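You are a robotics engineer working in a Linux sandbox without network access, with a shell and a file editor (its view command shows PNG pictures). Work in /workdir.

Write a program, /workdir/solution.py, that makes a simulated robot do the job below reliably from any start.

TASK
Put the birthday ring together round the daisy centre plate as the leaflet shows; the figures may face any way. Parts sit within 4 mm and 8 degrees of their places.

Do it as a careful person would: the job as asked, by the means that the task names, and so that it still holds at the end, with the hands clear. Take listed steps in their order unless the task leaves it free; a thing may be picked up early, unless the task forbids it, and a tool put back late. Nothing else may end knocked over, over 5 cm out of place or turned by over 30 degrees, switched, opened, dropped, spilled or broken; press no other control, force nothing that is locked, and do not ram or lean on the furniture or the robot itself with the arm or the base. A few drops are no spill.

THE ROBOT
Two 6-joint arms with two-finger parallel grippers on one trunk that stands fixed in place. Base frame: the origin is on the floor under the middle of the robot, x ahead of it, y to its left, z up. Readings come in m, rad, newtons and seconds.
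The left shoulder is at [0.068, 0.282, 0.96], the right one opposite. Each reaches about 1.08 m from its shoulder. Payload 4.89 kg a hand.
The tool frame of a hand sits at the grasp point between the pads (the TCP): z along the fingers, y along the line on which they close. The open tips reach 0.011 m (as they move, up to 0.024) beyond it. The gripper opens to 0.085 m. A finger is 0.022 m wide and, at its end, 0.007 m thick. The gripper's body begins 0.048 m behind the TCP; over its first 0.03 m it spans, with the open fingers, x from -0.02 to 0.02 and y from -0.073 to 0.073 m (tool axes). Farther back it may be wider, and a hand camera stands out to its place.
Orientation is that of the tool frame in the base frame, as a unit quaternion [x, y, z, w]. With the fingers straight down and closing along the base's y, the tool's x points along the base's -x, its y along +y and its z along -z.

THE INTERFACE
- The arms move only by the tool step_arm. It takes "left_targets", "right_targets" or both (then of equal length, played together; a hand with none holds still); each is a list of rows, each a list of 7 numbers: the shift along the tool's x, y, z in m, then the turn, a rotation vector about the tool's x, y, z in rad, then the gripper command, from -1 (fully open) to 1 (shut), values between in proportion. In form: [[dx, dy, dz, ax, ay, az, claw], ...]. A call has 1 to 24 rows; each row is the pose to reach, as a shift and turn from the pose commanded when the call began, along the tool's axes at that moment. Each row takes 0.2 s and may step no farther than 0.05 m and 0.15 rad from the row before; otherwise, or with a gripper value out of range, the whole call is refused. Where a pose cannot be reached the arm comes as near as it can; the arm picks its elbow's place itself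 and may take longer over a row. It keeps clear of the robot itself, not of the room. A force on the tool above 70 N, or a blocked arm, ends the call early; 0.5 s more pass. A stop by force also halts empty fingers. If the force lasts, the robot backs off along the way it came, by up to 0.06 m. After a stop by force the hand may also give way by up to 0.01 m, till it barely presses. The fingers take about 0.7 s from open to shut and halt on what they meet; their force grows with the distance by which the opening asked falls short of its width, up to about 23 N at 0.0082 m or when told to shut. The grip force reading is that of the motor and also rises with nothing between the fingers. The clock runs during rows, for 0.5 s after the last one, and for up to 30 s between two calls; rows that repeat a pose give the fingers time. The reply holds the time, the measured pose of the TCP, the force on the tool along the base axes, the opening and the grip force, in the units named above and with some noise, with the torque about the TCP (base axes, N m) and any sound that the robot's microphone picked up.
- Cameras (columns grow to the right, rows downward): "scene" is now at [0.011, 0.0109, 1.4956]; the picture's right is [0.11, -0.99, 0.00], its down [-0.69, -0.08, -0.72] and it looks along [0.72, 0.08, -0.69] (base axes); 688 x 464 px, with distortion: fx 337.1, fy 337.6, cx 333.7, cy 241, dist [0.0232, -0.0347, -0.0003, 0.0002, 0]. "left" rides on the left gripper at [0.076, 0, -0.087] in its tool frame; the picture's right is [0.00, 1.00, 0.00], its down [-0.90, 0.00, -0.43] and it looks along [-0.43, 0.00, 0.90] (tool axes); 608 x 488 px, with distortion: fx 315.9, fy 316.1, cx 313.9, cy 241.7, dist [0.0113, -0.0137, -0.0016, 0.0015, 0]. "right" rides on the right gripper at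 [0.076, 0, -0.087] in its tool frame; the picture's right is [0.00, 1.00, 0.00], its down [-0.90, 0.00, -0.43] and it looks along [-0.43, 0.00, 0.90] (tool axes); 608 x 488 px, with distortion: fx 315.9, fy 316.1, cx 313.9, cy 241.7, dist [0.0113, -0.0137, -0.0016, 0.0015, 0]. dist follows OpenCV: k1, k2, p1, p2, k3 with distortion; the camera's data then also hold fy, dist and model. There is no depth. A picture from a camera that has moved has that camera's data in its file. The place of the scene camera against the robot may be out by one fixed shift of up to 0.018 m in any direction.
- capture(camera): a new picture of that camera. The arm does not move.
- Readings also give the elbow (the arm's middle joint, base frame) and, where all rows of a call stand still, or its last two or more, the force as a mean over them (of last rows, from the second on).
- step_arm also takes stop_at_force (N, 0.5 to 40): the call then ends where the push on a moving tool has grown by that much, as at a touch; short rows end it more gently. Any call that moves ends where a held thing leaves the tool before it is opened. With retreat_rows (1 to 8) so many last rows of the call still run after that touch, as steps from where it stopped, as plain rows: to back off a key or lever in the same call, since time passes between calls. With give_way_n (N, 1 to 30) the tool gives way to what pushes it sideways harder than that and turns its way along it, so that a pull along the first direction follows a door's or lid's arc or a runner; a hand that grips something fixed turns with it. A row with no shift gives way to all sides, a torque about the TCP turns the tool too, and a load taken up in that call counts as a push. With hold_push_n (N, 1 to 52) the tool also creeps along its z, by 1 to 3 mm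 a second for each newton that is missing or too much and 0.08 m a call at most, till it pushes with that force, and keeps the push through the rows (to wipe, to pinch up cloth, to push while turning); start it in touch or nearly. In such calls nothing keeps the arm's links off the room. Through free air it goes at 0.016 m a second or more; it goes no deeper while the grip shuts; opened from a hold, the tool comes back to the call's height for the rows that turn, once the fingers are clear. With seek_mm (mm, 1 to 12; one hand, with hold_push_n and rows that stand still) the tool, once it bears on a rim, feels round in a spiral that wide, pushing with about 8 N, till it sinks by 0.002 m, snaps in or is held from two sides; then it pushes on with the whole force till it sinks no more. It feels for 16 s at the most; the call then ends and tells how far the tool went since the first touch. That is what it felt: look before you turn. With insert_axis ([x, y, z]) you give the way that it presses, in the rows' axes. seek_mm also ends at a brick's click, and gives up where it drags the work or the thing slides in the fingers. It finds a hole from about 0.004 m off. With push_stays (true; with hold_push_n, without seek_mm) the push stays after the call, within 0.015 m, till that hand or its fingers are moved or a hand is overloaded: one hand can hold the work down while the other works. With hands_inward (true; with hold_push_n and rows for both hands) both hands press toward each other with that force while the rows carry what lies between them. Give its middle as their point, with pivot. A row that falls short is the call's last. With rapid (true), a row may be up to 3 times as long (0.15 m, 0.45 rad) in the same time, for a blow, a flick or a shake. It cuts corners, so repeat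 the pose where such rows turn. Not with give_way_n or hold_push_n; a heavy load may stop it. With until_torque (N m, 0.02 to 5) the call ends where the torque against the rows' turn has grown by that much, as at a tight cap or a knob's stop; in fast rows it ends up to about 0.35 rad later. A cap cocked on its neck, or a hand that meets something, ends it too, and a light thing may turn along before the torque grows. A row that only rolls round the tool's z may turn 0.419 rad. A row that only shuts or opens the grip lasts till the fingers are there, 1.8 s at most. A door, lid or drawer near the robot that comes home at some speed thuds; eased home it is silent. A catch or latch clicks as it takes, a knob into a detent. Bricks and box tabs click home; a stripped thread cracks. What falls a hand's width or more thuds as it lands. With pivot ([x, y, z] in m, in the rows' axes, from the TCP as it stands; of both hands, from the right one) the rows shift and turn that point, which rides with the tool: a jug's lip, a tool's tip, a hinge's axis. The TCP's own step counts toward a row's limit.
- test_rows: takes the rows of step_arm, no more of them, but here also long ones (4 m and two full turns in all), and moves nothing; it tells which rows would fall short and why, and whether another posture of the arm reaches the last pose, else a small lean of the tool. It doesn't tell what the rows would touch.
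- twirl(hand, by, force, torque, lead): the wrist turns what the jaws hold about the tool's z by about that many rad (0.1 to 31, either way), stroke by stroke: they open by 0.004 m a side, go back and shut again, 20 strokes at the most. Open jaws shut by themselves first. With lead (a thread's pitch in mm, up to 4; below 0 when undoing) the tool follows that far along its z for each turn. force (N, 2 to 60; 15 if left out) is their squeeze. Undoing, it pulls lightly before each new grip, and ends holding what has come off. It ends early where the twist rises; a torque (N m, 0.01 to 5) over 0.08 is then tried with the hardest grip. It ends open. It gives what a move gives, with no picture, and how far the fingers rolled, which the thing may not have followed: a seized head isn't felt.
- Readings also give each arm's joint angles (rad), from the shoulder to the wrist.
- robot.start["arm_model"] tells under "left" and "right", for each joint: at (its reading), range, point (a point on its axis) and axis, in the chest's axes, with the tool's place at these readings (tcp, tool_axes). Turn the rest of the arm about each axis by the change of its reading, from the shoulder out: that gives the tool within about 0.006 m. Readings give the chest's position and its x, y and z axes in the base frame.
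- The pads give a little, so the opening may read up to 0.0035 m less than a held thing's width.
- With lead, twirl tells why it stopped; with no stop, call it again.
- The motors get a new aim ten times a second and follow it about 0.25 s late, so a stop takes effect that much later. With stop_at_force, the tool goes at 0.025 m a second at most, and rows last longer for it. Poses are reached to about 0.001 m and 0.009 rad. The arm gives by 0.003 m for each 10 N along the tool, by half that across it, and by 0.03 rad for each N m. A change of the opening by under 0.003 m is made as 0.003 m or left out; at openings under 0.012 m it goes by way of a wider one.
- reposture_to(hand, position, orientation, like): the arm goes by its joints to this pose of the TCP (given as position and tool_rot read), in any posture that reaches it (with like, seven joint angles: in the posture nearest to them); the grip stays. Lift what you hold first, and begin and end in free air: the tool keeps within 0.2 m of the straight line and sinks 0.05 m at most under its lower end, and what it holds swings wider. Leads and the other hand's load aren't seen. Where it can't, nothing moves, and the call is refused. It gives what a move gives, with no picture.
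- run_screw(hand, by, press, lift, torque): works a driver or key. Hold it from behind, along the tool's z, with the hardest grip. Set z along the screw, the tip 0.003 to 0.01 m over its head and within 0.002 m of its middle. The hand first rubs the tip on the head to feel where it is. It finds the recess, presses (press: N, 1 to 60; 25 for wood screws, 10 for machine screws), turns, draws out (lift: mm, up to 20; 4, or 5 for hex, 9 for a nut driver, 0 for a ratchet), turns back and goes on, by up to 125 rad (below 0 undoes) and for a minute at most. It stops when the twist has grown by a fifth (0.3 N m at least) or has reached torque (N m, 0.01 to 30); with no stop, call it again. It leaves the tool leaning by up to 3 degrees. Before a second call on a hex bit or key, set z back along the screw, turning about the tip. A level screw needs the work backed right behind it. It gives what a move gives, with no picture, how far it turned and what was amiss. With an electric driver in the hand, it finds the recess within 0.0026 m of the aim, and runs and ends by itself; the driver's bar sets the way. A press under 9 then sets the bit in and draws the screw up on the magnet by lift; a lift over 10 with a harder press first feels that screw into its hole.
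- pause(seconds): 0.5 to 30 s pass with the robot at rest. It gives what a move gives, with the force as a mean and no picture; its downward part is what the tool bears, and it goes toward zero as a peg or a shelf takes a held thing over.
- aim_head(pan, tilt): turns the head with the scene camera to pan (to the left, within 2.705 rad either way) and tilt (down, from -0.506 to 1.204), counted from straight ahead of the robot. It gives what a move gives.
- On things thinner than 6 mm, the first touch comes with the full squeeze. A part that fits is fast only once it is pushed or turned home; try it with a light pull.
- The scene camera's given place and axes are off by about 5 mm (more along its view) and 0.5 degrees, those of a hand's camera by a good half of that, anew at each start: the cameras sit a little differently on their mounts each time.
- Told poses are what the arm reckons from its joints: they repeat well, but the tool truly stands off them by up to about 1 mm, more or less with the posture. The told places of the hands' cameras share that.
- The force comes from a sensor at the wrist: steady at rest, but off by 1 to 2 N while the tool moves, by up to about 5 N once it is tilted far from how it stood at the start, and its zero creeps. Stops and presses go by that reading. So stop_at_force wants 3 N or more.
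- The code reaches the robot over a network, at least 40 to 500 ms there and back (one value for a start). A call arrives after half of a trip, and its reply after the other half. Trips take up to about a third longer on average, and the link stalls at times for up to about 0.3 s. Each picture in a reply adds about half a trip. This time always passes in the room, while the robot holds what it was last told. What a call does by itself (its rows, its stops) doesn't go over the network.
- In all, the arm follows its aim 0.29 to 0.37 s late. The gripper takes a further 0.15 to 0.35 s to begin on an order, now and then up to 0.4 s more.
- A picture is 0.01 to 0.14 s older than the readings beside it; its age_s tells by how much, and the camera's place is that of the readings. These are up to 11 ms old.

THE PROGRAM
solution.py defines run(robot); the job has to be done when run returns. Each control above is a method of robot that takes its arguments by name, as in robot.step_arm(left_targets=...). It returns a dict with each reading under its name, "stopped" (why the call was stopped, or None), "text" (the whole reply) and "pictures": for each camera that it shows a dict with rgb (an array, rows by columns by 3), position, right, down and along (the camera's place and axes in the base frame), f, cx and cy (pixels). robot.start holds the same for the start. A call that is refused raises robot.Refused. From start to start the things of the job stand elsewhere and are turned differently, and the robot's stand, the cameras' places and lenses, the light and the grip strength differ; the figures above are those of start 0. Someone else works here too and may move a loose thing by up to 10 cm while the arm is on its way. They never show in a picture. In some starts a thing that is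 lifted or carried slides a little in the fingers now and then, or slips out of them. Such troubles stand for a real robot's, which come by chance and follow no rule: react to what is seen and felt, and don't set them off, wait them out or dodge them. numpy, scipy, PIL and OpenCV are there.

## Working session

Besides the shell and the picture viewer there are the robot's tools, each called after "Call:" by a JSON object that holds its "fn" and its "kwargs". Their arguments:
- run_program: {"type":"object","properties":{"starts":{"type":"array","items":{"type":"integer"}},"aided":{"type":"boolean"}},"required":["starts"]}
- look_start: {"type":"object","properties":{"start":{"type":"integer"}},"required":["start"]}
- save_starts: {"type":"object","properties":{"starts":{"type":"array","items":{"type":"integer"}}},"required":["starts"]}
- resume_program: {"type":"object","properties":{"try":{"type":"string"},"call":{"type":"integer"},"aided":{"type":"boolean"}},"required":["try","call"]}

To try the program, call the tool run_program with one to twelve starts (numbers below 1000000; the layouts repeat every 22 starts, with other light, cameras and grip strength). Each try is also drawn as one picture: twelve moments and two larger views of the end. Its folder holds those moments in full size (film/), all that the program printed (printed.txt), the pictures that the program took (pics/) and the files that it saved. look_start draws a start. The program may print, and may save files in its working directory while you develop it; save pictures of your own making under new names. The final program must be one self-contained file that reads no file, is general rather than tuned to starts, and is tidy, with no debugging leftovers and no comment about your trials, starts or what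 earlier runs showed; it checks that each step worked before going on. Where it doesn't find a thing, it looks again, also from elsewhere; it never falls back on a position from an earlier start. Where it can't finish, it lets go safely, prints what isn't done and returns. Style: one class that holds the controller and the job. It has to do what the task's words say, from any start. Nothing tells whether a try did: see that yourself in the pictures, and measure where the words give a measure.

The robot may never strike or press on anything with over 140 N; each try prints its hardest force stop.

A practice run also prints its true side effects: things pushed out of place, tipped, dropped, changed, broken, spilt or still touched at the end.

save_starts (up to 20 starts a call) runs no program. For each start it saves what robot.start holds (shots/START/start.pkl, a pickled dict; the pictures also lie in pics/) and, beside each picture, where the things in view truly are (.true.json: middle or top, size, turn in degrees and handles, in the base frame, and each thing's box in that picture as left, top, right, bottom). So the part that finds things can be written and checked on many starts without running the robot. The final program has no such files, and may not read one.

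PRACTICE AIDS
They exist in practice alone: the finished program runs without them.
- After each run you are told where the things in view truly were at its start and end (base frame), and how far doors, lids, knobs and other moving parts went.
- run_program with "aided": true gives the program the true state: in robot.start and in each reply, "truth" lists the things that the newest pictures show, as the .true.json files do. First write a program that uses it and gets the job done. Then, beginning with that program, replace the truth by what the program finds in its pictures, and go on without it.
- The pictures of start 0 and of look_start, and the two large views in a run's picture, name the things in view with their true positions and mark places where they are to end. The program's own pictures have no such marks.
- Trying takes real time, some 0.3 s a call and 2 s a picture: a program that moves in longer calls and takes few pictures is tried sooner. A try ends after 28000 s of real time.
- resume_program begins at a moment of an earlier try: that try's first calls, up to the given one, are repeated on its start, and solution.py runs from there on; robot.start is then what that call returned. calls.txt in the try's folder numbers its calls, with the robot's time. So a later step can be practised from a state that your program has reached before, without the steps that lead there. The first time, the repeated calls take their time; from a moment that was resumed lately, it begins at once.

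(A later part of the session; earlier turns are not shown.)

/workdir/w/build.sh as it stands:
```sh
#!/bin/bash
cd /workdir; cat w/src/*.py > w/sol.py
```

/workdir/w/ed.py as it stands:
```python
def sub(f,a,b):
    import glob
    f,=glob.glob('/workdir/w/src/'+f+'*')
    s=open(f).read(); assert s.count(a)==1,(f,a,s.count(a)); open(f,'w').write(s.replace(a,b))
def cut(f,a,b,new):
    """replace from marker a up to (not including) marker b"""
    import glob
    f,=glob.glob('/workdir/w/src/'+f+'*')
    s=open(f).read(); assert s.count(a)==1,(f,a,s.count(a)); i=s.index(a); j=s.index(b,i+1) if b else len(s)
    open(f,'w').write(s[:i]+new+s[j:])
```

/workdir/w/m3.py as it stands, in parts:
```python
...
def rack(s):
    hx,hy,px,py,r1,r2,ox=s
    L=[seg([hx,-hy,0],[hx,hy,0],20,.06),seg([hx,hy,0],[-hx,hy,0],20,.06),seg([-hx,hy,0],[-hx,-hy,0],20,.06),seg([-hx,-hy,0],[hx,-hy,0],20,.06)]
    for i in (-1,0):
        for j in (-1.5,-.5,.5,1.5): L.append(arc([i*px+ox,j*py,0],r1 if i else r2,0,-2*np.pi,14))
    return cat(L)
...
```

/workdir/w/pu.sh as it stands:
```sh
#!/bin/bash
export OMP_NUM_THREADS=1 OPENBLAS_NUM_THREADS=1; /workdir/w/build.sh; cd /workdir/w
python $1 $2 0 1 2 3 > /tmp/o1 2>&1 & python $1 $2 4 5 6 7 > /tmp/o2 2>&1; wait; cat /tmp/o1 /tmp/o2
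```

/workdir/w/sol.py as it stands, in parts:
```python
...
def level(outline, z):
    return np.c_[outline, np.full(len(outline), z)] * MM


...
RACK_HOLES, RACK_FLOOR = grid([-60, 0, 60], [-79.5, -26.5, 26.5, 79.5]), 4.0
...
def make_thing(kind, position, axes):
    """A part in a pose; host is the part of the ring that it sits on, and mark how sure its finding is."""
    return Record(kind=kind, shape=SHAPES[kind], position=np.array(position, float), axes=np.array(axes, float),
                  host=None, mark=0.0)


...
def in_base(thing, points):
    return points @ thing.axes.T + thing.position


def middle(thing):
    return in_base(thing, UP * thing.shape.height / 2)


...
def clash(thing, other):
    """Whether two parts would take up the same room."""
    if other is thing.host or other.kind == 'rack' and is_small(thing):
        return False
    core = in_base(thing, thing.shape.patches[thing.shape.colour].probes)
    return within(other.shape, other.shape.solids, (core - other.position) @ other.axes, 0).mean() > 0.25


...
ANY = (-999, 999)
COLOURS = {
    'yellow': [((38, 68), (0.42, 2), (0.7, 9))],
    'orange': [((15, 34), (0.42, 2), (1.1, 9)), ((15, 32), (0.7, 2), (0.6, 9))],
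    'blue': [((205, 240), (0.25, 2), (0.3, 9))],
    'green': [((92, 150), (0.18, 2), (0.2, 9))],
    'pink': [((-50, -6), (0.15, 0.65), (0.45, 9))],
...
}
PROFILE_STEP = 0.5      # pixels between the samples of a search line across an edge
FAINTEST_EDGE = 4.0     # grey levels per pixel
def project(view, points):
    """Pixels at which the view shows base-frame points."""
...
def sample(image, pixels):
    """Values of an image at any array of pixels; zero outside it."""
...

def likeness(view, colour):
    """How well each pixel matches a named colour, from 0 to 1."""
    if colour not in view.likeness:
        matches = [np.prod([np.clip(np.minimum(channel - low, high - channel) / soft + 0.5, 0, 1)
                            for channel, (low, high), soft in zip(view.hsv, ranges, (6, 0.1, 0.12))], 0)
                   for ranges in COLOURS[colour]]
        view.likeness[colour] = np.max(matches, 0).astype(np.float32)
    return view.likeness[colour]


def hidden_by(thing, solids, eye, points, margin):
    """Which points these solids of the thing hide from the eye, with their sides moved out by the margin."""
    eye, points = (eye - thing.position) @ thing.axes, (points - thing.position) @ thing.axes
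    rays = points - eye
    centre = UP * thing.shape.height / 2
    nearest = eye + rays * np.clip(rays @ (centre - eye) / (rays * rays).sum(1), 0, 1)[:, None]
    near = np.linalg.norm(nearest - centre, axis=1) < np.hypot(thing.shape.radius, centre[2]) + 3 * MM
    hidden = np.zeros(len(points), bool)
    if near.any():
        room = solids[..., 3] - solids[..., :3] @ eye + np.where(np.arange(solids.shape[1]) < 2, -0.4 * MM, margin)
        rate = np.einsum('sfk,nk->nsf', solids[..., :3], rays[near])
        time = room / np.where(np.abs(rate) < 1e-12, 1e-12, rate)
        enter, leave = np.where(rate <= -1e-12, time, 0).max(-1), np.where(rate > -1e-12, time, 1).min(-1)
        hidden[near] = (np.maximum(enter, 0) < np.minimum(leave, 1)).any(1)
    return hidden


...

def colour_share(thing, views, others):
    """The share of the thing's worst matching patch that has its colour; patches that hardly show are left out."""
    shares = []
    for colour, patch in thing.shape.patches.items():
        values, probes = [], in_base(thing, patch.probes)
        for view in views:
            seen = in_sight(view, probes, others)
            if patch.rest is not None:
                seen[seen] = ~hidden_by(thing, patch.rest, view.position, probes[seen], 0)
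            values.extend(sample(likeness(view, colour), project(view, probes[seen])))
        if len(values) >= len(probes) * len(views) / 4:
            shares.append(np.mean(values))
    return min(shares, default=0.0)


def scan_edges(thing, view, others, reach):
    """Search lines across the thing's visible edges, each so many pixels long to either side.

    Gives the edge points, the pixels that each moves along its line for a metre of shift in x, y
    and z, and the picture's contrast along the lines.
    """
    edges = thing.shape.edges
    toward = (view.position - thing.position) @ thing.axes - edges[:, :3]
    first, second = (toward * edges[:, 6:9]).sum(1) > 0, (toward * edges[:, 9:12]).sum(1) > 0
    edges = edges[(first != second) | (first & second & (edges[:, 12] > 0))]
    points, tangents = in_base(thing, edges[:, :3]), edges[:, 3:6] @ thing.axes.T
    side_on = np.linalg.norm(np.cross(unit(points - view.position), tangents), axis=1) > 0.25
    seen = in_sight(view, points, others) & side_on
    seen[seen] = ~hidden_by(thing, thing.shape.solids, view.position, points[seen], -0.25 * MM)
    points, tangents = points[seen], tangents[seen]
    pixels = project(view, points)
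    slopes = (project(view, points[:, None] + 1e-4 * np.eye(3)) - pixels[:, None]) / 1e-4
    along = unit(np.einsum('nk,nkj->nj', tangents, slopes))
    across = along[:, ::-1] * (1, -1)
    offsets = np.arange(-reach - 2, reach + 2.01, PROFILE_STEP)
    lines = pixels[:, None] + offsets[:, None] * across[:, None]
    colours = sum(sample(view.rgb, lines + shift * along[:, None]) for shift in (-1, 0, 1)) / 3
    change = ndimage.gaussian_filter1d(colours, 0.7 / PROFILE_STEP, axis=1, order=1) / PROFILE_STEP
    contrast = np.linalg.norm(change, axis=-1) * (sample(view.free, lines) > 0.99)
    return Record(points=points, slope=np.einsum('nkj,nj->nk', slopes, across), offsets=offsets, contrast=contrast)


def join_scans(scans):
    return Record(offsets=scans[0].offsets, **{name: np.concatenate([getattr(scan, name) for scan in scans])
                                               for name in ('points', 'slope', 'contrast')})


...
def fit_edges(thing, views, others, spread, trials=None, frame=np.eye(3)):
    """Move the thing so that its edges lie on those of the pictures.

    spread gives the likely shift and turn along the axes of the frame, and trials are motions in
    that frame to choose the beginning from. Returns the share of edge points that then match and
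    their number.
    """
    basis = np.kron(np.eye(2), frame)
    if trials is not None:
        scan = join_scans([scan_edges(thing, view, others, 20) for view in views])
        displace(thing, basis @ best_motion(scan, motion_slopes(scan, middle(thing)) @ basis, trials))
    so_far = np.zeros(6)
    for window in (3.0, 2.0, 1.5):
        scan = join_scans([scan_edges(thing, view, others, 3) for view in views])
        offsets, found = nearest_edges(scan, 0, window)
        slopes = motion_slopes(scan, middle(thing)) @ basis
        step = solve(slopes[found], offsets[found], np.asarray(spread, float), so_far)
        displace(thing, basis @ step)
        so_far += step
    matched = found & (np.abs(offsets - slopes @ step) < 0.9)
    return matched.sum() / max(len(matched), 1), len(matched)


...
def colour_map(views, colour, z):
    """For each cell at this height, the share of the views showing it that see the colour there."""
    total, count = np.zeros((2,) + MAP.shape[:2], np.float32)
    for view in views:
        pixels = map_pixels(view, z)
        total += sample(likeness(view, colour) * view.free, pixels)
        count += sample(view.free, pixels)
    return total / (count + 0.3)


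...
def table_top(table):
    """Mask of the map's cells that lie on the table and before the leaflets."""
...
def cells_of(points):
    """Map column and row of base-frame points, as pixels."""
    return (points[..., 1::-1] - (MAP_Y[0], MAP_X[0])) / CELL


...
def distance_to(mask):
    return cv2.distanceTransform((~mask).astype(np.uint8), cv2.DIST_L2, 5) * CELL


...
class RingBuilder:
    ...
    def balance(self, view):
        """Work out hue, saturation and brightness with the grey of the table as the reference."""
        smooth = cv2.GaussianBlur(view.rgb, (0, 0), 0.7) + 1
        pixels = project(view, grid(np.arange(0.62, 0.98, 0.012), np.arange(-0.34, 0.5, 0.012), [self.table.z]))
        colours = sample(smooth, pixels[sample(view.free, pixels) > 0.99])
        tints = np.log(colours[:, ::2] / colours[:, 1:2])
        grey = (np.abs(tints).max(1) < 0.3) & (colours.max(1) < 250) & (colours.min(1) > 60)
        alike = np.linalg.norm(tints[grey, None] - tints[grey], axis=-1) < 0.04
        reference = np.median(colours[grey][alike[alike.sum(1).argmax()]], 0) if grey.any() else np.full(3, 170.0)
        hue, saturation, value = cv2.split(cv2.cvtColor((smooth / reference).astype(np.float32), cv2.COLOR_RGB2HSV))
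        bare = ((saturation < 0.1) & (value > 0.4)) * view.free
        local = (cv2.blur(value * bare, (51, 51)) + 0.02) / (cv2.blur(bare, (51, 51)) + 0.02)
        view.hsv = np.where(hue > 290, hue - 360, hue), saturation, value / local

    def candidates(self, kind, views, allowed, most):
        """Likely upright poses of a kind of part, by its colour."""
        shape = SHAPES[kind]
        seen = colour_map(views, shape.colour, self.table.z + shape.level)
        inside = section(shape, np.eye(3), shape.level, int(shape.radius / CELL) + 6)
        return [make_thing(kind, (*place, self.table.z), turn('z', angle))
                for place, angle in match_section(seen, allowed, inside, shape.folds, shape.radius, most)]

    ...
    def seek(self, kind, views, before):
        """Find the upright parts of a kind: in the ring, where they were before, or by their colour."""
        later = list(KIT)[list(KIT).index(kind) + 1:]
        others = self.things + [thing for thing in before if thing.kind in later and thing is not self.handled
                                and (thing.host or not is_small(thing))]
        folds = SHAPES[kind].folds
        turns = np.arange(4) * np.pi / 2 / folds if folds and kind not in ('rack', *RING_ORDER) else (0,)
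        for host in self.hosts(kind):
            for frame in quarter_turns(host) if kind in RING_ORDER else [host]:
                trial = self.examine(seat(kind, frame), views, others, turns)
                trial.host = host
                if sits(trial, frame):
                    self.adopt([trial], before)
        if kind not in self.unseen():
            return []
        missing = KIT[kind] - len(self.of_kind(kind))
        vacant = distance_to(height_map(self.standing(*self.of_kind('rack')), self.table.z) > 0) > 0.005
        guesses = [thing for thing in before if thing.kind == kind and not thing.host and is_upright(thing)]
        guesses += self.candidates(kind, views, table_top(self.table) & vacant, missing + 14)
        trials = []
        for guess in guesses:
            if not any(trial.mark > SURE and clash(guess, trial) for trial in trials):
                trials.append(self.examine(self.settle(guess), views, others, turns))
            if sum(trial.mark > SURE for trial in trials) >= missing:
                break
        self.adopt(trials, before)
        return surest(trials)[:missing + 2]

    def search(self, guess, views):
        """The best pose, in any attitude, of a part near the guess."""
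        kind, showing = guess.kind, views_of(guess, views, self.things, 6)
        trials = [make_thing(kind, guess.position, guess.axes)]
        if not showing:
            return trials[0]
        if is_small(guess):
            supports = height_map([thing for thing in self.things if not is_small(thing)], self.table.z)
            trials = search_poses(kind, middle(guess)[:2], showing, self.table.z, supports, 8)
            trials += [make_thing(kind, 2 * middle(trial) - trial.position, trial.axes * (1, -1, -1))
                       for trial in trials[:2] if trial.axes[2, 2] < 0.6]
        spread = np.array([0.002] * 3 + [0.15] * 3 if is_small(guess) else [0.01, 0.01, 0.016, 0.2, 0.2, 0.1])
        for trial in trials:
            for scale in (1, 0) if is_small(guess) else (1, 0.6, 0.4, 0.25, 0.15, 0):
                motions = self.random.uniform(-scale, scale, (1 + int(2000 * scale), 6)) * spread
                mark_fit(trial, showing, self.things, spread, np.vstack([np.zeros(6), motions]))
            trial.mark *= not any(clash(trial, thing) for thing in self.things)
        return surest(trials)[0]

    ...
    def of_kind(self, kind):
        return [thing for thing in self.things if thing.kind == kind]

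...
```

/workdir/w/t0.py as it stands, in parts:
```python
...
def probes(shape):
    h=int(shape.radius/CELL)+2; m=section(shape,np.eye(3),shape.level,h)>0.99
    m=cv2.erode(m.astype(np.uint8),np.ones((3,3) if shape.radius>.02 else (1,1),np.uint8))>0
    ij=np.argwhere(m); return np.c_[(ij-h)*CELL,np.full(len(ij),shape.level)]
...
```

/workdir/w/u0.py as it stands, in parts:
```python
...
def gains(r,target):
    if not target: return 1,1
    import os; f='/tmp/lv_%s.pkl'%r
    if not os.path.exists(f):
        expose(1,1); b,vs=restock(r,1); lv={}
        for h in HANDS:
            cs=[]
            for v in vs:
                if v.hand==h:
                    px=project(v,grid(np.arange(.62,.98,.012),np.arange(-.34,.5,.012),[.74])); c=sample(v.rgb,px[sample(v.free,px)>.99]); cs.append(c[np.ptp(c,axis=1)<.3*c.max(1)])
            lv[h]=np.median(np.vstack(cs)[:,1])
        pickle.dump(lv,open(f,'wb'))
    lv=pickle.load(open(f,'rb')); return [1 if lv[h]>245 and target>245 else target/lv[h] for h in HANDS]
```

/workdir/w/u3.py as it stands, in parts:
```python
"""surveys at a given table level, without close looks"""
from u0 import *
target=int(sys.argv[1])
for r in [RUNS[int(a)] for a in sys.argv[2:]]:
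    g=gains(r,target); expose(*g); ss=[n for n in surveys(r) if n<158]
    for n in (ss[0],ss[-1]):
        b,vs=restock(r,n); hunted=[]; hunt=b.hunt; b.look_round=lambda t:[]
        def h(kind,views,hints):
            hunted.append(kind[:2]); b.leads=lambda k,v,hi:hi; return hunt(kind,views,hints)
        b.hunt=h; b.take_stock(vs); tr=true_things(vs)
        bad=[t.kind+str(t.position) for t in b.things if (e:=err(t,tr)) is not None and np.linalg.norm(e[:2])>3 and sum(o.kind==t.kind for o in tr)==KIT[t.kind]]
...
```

```bash
cd /workdir/w; python - <<'E'
from ed import *
sub('30',"""PROFILE_STEP = 0.5 ""","""# The ranges that hold instead where the picture is burnt out.
BURNT_COLOURS = {
    'yellow': [((43, 68), (0.25, 2), ANY)],
    'orange': [((15, 46), (0.3, 2), ANY)],
    'pink': [((-70, -3), (0.08, 0.65), ANY)],
    'wood': [((28, 75), (0.06, 0.5), ANY)],
    'cream': [((33, 70), (0.08, 0.45), ANY), (ANY, (-1, 0.2), (1.08, 9))],
    'brass': [((28, 66), (0.35, 2), ANY), (ANY, (-1, 0.5), (1.1, 9))],
}
PROFILE_STEP = 0.5 """)
cut('30','def likeness(view, colour):','def hidden_by','''def in_ranges(view, choices):
    """How well each pixel lies in any of the sets of ranges, from 0 to 1."""
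    return np.max([np.prod([np.clip(np.minimum(channel - low, high - channel) / soft + 0.5, 0, 1)
                            for channel, (low, high), soft in zip(view.hsv, ranges, (6, 0.1, 0.12))], 0)
                   for ranges in choices], 0).astype(np.float32)


def likeness(view, colour):
    """How well each pixel matches a named colour, from 0 to 1."""
    if colour not in view.likeness:
        match = in_ranges(view, COLOURS[colour])
        if colour in BURNT_COLOURS:
            match += view.burnt * (in_ranges(view, BURNT_COLOURS[colour]) - match)
        view.likeness[colour] = match
    return view.likeness[colour]


''')
sub('30',"""        values, probes = [], in_base(thing, patch.probes)
""","""        values, weights, probes = [], [], in_base(thing, patch.probes)
""")
sub('30',"""            values.extend(sample(likeness(view, colour), project(view, probes[seen])))
""","""            pixels = project(view, probes[seen])
            values.extend(sample(likeness(view, colour), pixels))
            weights.extend(sample(view.telling, pixels))
""")
sub('30',"shares.append(np.mean(values))","shares.append(share_of(values, weights))")
sub('30','''def colour_share(thing''','''def share_of(matches, telling):
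    """The share of samples that match; a miss counts only as much as the picture tells there."""
    return np.sum(matches) / max(np.maximum(matches, telling).sum(), 1)


def colour_share(thing''')
sub('30',"""    and z, and the picture's contrast along the lines.
""","""    and z, the picture's contrast along the lines, and how much the picture tells at the points.
""")
sub('30',"""offsets=offsets, contrast=contrast)""","""offsets=offsets, contrast=contrast,
                  telling=sample(view.telling, pixels))""")
sub('30',"('points', 'slope', 'contrast')","('points', 'slope', 'contrast', 'telling')")
sub('30',"return matched.sum() / max(len(matched), 1), len(matched)","return share_of(matched, scan.telling), len(matched)")
sub('35',"""        count += sample(view.free, pixels)
    return total""","""        count += sample(np.maximum(likeness(view, colour), view.telling) * view.free, pixels)
    return total""")
sub('60','''        """Work out hue, saturation and brightness with the grey of the table as the reference."""''','''        """Work out hue, saturation and brightness against the table's grey, and where the picture is burnt out."""''')
sub('60',"""        hue, saturation, value = cv2.split(cv2.cvtColor((smooth / reference).astype(np.float32), cv2.COLOR_RGB2HSV))
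""","""        balanced = np.minimum(smooth / reference, 256 / reference.max()).astype(np.float32)
        hue, saturation, value = cv2.split(cv2.cvtColor(balanced, cv2.COLOR_RGB2HSV))
""")
sub('60',"""saturation, value / local
""","""saturation, value / local
        view.burnt = np.clip((smooth.max(-1) - 246) / 6, 0, 1)
        view.telling = 1 - 0.7 * view.burnt * (saturation < 0.08)
""")
sub('60',"""        guesses += self.candidates(kind, views, table_top(self.table) & vacant, missing + 14)
""","""        guesses += self.candidates(kind, views, table_top(self.table) & vacant, missing + 14)
        if kind == 'candle':
            guesses += [make_thing(kind, hole, np.eye(3)) for rack in self.of_kind('rack')
                        for hole in in_base(rack, level(RACK_HOLES, RACK_FLOOR))]
""")
sub('60','''in the ring, where they were before, or by their colour."""''','''in the ring, where they were before, by their colour, or in the rack."""''')
sub('60',"""            trial.mark *= not any(clash(trial, thing) for thing in self.things)
""","""            on_table = sample(inland, cells_of(middle(trial))) > 0.006
            trial.mark *= on_table and not any(clash(trial, thing) for thing in self.things)
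""")
sub('60',"""        for trial in trials:
            for scale in""","""        inland = distance_to(~table_top(self.table))
        for trial in trials:
            for scale in""")
E
sed -i "s/return \[1 if lv\[h\]>245 and target>245 else target\/lv\[h\] for h in HANDS\]/return [1 if lv[h]>245 and target>245 else (target-20*(h=='left' and target>245))\/lv[h] for h in HANDS]/" u0.py
time ./pu.sh u3.py 262
```

```text
 58   1 z1.2  hunt he da | la70 da61  cl 8018 0.60 0.50 2
 58 144 z0.3  hunt | fi64 la58 da70  cl 8043 0.60 0.50 2
110   1 z0.6  hunt |   cl 8420 0.60 0.50 2
110  73 z0.2  hunt |   cl 8307 0.60 0.50 2
109   1 z1.0  hunt |   cl 8339 0.60 0.50 2
109  73 z0.8  hunt | fi71 da69  cl 8229 0.60 0.50 2
132   1 z1.9  hunt |   cl 9795 0.60 0.50 1
132 114 z1.4  hunt | fi69 da71  cl 7928 0.60 0.50 2
118   1 z-0.0  hunt |   cl 8337 0.60 0.50 2
118  99 z-0.6  hunt | da69  cl 4497 0.60 0.50 2
157   1 z1.2  hunt |   cl 8673 0.60 0.50 2
157  85 z0.1  hunt |   cl 8371 0.60 0.50 2
117   1 z1.1  hunt |   cl 9153 0.60 0.55 2
117  69 z0.6  hunt | or65 la68 da69  cl 8824 0.60 0.55 2
142   1 z0.4 UNSEEN ['orange'] hunt or |   cl 0 0.60 0.60 2
142  85 z-0.0  hunt | he66  cl 9751 0.60 0.60 2
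real	1m33.342s
user	2m40.992s
sys	0m8.356s
```

```bash
cd /workdir/w; ls; cat build.sh; cat pu.sh; wc -l src/*.py; awk 'length>120' sol.py | wc -l; nproc
```

```text
a.png
b.png
base.py
build.sh
c1.py
cal0.pkl
cal1.pkl
cal10.pkl
cal11.pkl
cal12.pkl
cal13.pkl
cal14.pkl
cal15.pkl
cal16.pkl
cal17.pkl
cal18.pkl
cal19.pkl
cal2.pkl
cal3.pkl
cal4.pkl
cal5.pkl
cal6.pkl
cal7.pkl
cal8.pkl
cal9.pkl
dbg.py
dep.sh
dev.py
e1.py
e2.py
ed.py
fall0.pkl
fall1.pkl
fall2.pkl
fall3.pkl
fall4.pkl
fall5.pkl
fall6.pkl
fall7.pkl
kin0.py
leaf0.png
leaf1.png
m0.png
m1.py
m12.png
m16.png
m2.py
m3.py
m4.png
m4.py
m5.py
m6.py
m8.png
mont.py
p8.sh
par.sh
plain_v1.py
pu.sh
quiet.py
sol.py
sol_before_tidy.py
src
st0.pkl
st1.pkl
st10.pkl
st11.pkl
st12.pkl
st13.pkl
st14.pkl
st15.pkl
st16.pkl
st17.pkl
st18.pkl
st19.pkl
st2.pkl
st3.pkl
st4.pkl
st5.pkl
st6.pkl
st7.pkl
st8.pkl
st9.pkl
stk0.pkl
stk1.pkl
stk10.pkl
stk11.pkl
stk12.pkl
stk13.pkl
stk14.pkl
stk15.pkl
stk16.pkl
stk17.pkl
stk18.pkl
stk19.pkl
stk2.pkl
stk3.pkl
stk4.pkl
stk5.pkl
stk6.pkl
stk7.pkl
stk8.pkl
stk9.pkl
sum.sh
t.py
t0.py
t1.py
t10.py
t11.py
t12.py
t13.py
t14.py
t15.py
t16.py
t17.py
t18.py
t19.py
t2.py
t20.py
t21.py
t22.py
t23.py
t3.py
t4.py
t5.py
t6.py
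t7.py
t8.py
t9.py
tile.py
u0.py
u1.py
u2.py
u3.py
u4.py
u5.py
v1.py
v2.py
x1.npy
x3.npy
x_drop.py
x_drop2.py
x_rescue.py
x_tilt.py
#!/bin/bash
cd /workdir; cat w/src/*.py > w/sol.py
#!/bin/bash
export OMP_NUM_THREADS=1 OPENBLAS_NUM_THREADS=1; /workdir/w/build.sh; cd /workdir/w
python $1 $2 0 1 2 3 > /tmp/o1 2>&1 & python $1 $2 4 5 6 7 > /tmp/o2 2>&1; wait; cat /tmp/o1 /tmp/o2
    51 src/10_head.py
   267 src/20_shapes.py
   252 src/30_vision.py
   131 src/35_maps.py
    86 src/37_strays.py
   216 src/40_arm.py
    98 src/50_plan.py
   413 src/60_class.py
   438 src/70_job.py
  1952 total
0
2
```

```bash
cd /workdir/w; cat src/10_head.py src/20_shapes.py
```

```text
"""Put the birthday ring together round the daisy centre plate.

The hand cameras survey the table and calibrate themselves on the large parts. Every part is
located by fitting its outline to the pictures, carried with a grip that is checked for reach and
clearance, lowered until it is felt to sit, and looked at again before the next one is fetched.

Lengths are in metres and angles in radians; only the drawings of shapes are in millimetres.
"""
from types import SimpleNamespace as Record

import cv2
import numpy as np
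from scipy import ndimage
from scipy.spatial.transform import Rotation

MM = 0.001
UP = np.array([0.0, 0.0, 1.0])
HANDS = ('left', 'right')

# The leaflet: the pieces anticlockwise as seen from above, what each part goes onto, and the steps.
RING_ORDER = ('yellow', 'orange', 'blue', 'green')
TAKEN_BY = {**dict.fromkeys(RING_ORDER, ('plate',)), 'holder': RING_ORDER, 'candle': ('holder',),
            'daisy': ('yellow',), 'heart': ('green',), 'fir': ('blue',), 'ladybird': ('orange',)}
PIECE_STEPS = (('yellow', 'green'), ('blue', 'orange'))
STEPS = (*PIECE_STEPS, ('holder',), ('daisy', 'heart'), ('fir', 'ladybird'), ('candle',))


def unit(v):
    return v / np.maximum(np.linalg.norm(v, axis=-1, keepdims=True), 1e-12)


def wrap(angle):
    return (angle + np.pi) % (2 * np.pi) - np.pi


def turn(axis, angle):
    """Rotation matrices about the axis 'x', 'y' or 'z', one for each angle."""
    vectors = np.multiply.outer(angle, np.eye(3)['xyz'.index(axis)])
    return Rotation.from_rotvec(vectors.reshape(-1, 3)).as_matrix().reshape(np.shape(angle) + (3, 3))


def heading(axes):
    """Turn about the vertical of a thing that stands upright."""
    return np.arctan2(axes[1, 0], axes[0, 0])


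def grid(*ranges):
    """All combinations of the given values, one to a row."""
    return np.stack(np.meshgrid(*ranges, indexing='ij'), -1).reshape(-1, len(ranges))


# ------------------------------------------------------------------------------------- shapes
# A loft is a pair of matching outlines, anticlockwise about the way from the first to the second.

def arc(radius, start, end, count):
    angles = np.linspace(start, end, count)
    return radius * np.c_[np.cos(angles), np.sin(angles)]


def circle(radius, centre=(0, 0), count=32):
    return arc(radius, 0, 2 * np.pi, count + 1)[:-1] + centre


def level(outline, z):
    return np.c_[outline, np.full(len(outline), z)] * MM


def prism(outline, bottom, top):
    return level(outline, bottom), level(outline, top)


def cone(low_radius, bottom, high_radius, top):
    return level(circle(low_radius), bottom), level(circle(high_radius), top)


def slab(outline, thickness=8.0):
    """An upright flat piece whose outline is drawn in x and z."""
    return tuple(face @ turn('x', np.pi / 2).T for face in prism(outline, -thickness / 2, thickness / 2))


def box(x0, x1, y0, y1, bottom, top):
    return prism([(x0, y0), (x1, y0), (x1, y1), (x0, y1)], bottom, top)


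def face_normals(loft):
    low, high = loft
    sides = unit(np.cross(np.roll(low, -1, 0) - low, high - low))
    return sides, unit(high.mean(0) - low.mean(0))


def half_spaces(lofts):
    """Faces of convex lofts as rows (normal, offset); the first two of each are its caps."""
    solids = []
    for low, high in lofts:
        sides, axis = face_normals((low, high))
        solids.append(np.vstack([[*-axis, -axis @ low[0]], [*axis, axis @ high[0]],
                                 np.c_[sides, (sides * low).sum(1)]]))
    most = max(map(len, solids))
    return np.array([np.pad(faces, ((0, most - len(faces)), (0, 0)), 'edge') for faces in solids])


def depth_outside(solids, points):
    """How far each point lies outside each convex solid; negative within."""
    return (np.einsum('sfk,nk->nsf', solids[..., :3], points) - solids[..., 3]).max(-1)


def rim_samples(rim, sides, cap, step):
    """Rows (point, tangent, normal, normal, is_crease) spread evenly round a closed outline."""
    spans = np.roll(rim, -1, 0) - rim
    lengths = np.linalg.norm(spans, axis=1)
    ends = np.cumsum(lengths)
    along = np.arange(min(step, ends[-1]) / 2, ends[-1], step)
    i = np.searchsorted(ends, along)
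    points = rim[i] + spans[i] * (1 - (ends[i] - along) / lengths[i])[:, None]
    return np.c_[points, unit(spans[i]), sides[i], np.tile(cap, (len(i), 1)), np.ones(len(i))]


def loft_samples(loft, step):
    """Samples of every edge of a loft, in the form that rim_samples gives."""
    low, high = loft
    sides, axis = face_normals(loft)
    before = np.roll(sides, 1, 0)
    count = int(np.linalg.norm(high[0] - low[0]) / step)
    rows = [rim_samples(low, sides, -axis, step), rim_samples(high, sides, axis, step)]
    for share in (np.arange(count) + 0.5) / max(count, 1):
        rows.append(np.c_[low + share * (high - low), unit(high - low), before, sides,
                          (before * sides).sum(1) < 0.8])
    return np.vstack(rows)


def make_shape(patches, level_mm, plain=(), outer=None, marks=(), hollows=(), step=2.0, folds=1, smooth=False):
    """Describe a part for the cameras and for the planner.

    patches gives its convex lofts by colour; it is sought by the first colour at the height
    level_mm. plain are lofts of no telling colour and hollows are free of the colours. outer stands
    in for the lofts' edges, marks are outlines on level faces, and folds tells how often the shape
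    repeats in a full turn (0 for a round one). A smooth shape shows no edges but its outline.
    """
    lofts = [loft for patch in patches.values() for loft in patch] + list(plain)
    solids = half_spaces(lofts)
    rows = [rim_samples(mark, np.tile(UP, (len(mark), 1)), UP, step * MM) for mark in marks]
    if outer is not None:
        rows.append(loft_samples(outer, step * MM))
    else:
        for i, loft in enumerate(lofts):
            samples = loft_samples(loft, step * MM)
            others = np.delete(depth_outside(solids, samples[:, :3]), i, 1)
            rows.append(samples[(others > 0.2 * MM).all(1)])
    corners = [np.vstack(loft) for loft in lofts]
    points = np.vstack(corners)
    shape = Record(level=level_mm * MM, folds=folds, edges=np.vstack(rows), solids=solids, corners=corners,
                   points=points, height=points[:, 2].max(), radius=np.linalg.norm(points[:, :2], axis=1).max(),
                   colour=next(iter(patches)), hollows=half_spaces(hollows) if hollows else None, patches={})
    shape.edges[:, 12] *= not smooth
    across = np.arange(-shape.radius, shape.radius, max(shape.radius / 10, 2 * MM))
    probes = grid(across, across, np.arange(shape.level % (3 * MM), shape.height, 3 * MM))
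    for colour, patch in patches.items():
        rest = [loft for loft in lofts if not any(loft is own for own in patch)]
        own = Record(solids=half_spaces(patch), rest=half_spaces(rest) if rest else None)
        inside = probes[within(shape, own.solids, probes, 0.4 * MM)]
        own.probes = inside[np.linspace(0, len(inside) - 1, 80).astype(int)]
        shape.patches[colour] = own
    return shape


def within(shape, solids, points, depth):
    """Which points lie so deep in the shape's given solids and outside its hollows."""
    inside = (depth_outside(solids, points) < -depth).any(1)
    return inside if shape.hollows is None else inside & (depth_outside(shape.hollows, points) > depth).all(1)


RING_INNER, RING_MIDDLE, RING_OUTER, RING_HEIGHT = 65.2, 90.0, 114.7, 20.0
HOLE_ANGLE, HOLE_RADIUS, HOLE_FLOOR, CUP_FLOOR = np.pi / 8, 8.35, 7.0, 5.0
RACK_HOLES, RACK_FLOOR = grid([-60, 0, 60], [-79.5, -26.5, 26.5, 79.5]), 4.0


def hole_centre(side):
    """Centre of a piece's hole for a holder (side -1) or a figure (side 1), in mm."""
    return RING_MIDDLE * np.array([np.cos(HOLE_ANGLE) - 1, side * np.sin(HOLE_ANGLE)])


def piece_shape(colour):
    """A quarter of the ring; its origin is under its middle and x points outward."""
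    origin = np.array([RING_MIDDLE, 0])
    inner_end, outer_end = (np.pi / 4 - 0.88 / r for r in (RING_INNER, RING_OUTER))
    notch = np.array([(80.6, 10.3), (80.6, -10.3)])
    neck = 5.26 / RING_INNER
    outline = np.vstack([arc(RING_OUTER, -outer_end, outer_end, 37), arc(RING_INNER, inner_end, neck, 13),
                         notch, arc(RING_INNER, -neck, -inner_end, 13)]) - origin
    outside, inside = arc(RING_OUTER, -outer_end, outer_end, 9), arc(RING_INNER, -inner_end, inner_end, 9)
    sectors = [prism(np.array([outside[i], outside[i + 1], inside[i + 1], inside[i]]) - origin, 0, RING_HEIGHT)
               for i in range(8)]
    holes = [circle(HOLE_RADIUS, hole_centre(side)) for side in (-1, 1)]
    slot = np.array([(64, -5), *notch[::-1], (64, 5)]) - origin
    return make_shape({colour: sectors}, RING_HEIGHT - 0.5, outer=prism(outline, 0, RING_HEIGHT), step=3.5,
                      marks=[level(hole, RING_HEIGHT) for hole in holes],
                      hollows=[prism(gap, 0, 2 * RING_HEIGHT) for gap in (*holes, slot)])


def plate_shape():
    tenon = prism([(64.9, -4.3), (79.6, -8.9), (79.6, 8.9), (64.9, 4.3)], 0, RING_HEIGHT)
    tenons = [tuple(face @ axes.T for face in tenon) for axes in turn('z', np.arange(4) * np.pi / 2)]
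    off_petal = wrap(np.arange(128) * np.pi / 8) / 8
    petals = 31 * np.cos(off_petal) + np.sqrt(np.maximum(11.4 ** 2 - (31 * np.sin(off_petal)) ** 2, 0))
    flower = circle(1, count=128) * petals[:, None]
    return make_shape({'wood': [prism(circle(64.2, count=72), 0, 8), *tenons]}, 7.5, step=3.0, folds=4,
                      marks=[level(circle(13.8), 8.8), level(flower, 8.8)], hollows=[prism(circle(42), 0, 16)])


def rack_shape():
    holes = [circle(9, centre) for centre in RACK_HOLES]
    return make_shape({'brown': [box(-85, 85, -105, 105, 0, 14.2)]}, 13.5, step=4.0, folds=2,
                      marks=[level(hole, 14.2) for hole in holes[4:8]], hollows=[prism(hole, 0, 28) for hole in holes])


def make_shapes():
    peg = cone(7.8, 0, 7.8, 21)
    holder = [cone(14, 13, 14, 14), cone(7.8, 14, 7.8, 22.8), cone(7.8, 22.8, 6.6, 23.8)]
    skirts = [cone(13.5, 30.6, 7, 42), cone(10.7, 40.3, 4.7, 49.5), cone(8.1, 47.3, 0.5, 61.5)]
    heart = [slab(circle(9, (-7.6, 39))), slab(circle(9, (7.6, 39))),
             slab([(0, 20), (15, 33.9), (0, 43.5), (-15, 33.9)])]
    daisy = [slab(circle(6.1, centre + (0, 35.8), 20)) for centre in arc(10.8, np.pi / 2, 13 * np.pi / 6, 6)]
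    shapes = {colour: piece_shape(colour) for colour in RING_ORDER}
    shapes.update(
        plate=plate_shape(), rack=rack_shape(),
        holder=make_shape({'brass': holder}, 13.5, [cone(7.8, 0, 7.8, 13)], folds=0),
        candle=make_shape({'cream': [cone(6, 0.2, 6, 65.5), cone(5.7, 65.5, 0.9, 70)]}, 45, [cone(0.8, 70, 0.8, 74.5)],
                          step=1.5, folds=0, smooth=True),
        fir=make_shape({'green': skirts}, 36, [peg, cone(9.2, 20.4, 9.2, 30.6)], folds=0),
        heart=make_shape({'pink': heart, 'beech': [peg]}, 37, folds=2),
        daisy=make_shape({'beech': [peg], 'pale': daisy}, 3.5, [slab(circle(8, (0, 35.8)))], folds=2),
        ladybird=make_shape({'red': [slab(circle(14.5, (0, 35.6)))], 'beech': [peg]}, 35,
                            [slab(circle(7.5, (0, 51)))], folds=2))
    return shapes


SHAPES = make_shapes()


def make_thing(kind, position, axes):
    """A part in a pose; host is the part of the ring that it sits on, and mark how sure its finding is."""
    return Record(kind=kind, shape=SHAPES[kind], position=np.array(position, float), axes=np.array(axes, float),
                  host=None, mark=0.0)


def is_small(thing):
    return thing.shape.radius < 0.03


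def is_upright(thing):
    return thing.axes[2, 2] > 0.99


def in_base(thing, points):
    return points @ thing.axes.T + thing.position


def middle(thing):
    return in_base(thing, UP * thing.shape.height / 2)


def top(thing):
    return in_base(thing, thing.shape.points)[:, 2].max()


def leaning(yaw, lean, spin):
    """Axes of a part that is spun about its own axis and then leans toward the bearing yaw."""
    return turn('z', yaw) @ turn('y', lean) @ turn('z', spin)


def attitude(thing):
    """The part's yaw, lean and spin; a flat figure's spin is rounded so that it leans on its edge or its face."""
    x, y, z = thing.axes[:, 2]
    yaw, lean = np.arctan2(y, x), np.arctan2(np.hypot(x, y), z)
    spin = heading(leaning(yaw, lean, 0).T @ thing.axes)
    return yaw, lean, np.round(spin / (np.pi / 2)) * np.pi / 2 if thing.shape.folds else spin


def resting(kind, place, axes):
    """A part with these axes whose middle is over the place and whose lowest point is at its height."""
    thing = make_thing(kind, place, axes)
    thing.position -= (*(middle(thing) - place)[:2], (thing.shape.points @ axes[2]).min())
    return thing


def seat(kind, host):
    """A part of this kind where it belongs on its host; a plate's x points at the yellow piece."""
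    axes = host.axes
    if kind in RING_ORDER:
        axes = axes @ turn('z', RING_ORDER.index(kind) * np.pi / 2)
        return make_thing(kind, host.position + axes[:, 0] * RING_MIDDLE * MM, axes)
    place = (0, 0, CUP_FLOOR) if kind == 'candle' else (*hole_centre(-1 if kind == 'holder' else 1), HOLE_FLOOR)
    return make_thing(kind, in_base(host, np.array(place) * MM), axes)


def quarter_turns(plate):
    return [make_thing('plate', plate.position, plate.axes @ axes) for axes in turn('z', np.arange(4) * np.pi / 2)]


def sits(thing, host):
    """Whether the part is in its place on the host."""
    place = seat(thing.kind, host)
    turned = abs(heading(place.axes.T @ thing.axes)) if thing.kind in RING_ORDER else 0
    return np.linalg.norm(thing.position - place.position) < 3.2 * MM and turned < np.radians(5) and is_upright(thing)


def rests_on(thing, other):
    return thing.host is not None and (thing.host is other or rests_on(thing.host, other))


def clash(thing, other):
    """Whether two parts would take up the same room."""
    if other is thing.host or other.kind == 'rack' and is_small(thing):
        return False
    core = in_base(thing, thing.shape.patches[thing.shape.colour].probes)
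    return within(other.shape, other.shape.solids, (core - other.position) @ other.axes, 0).mean() > 0.25
```

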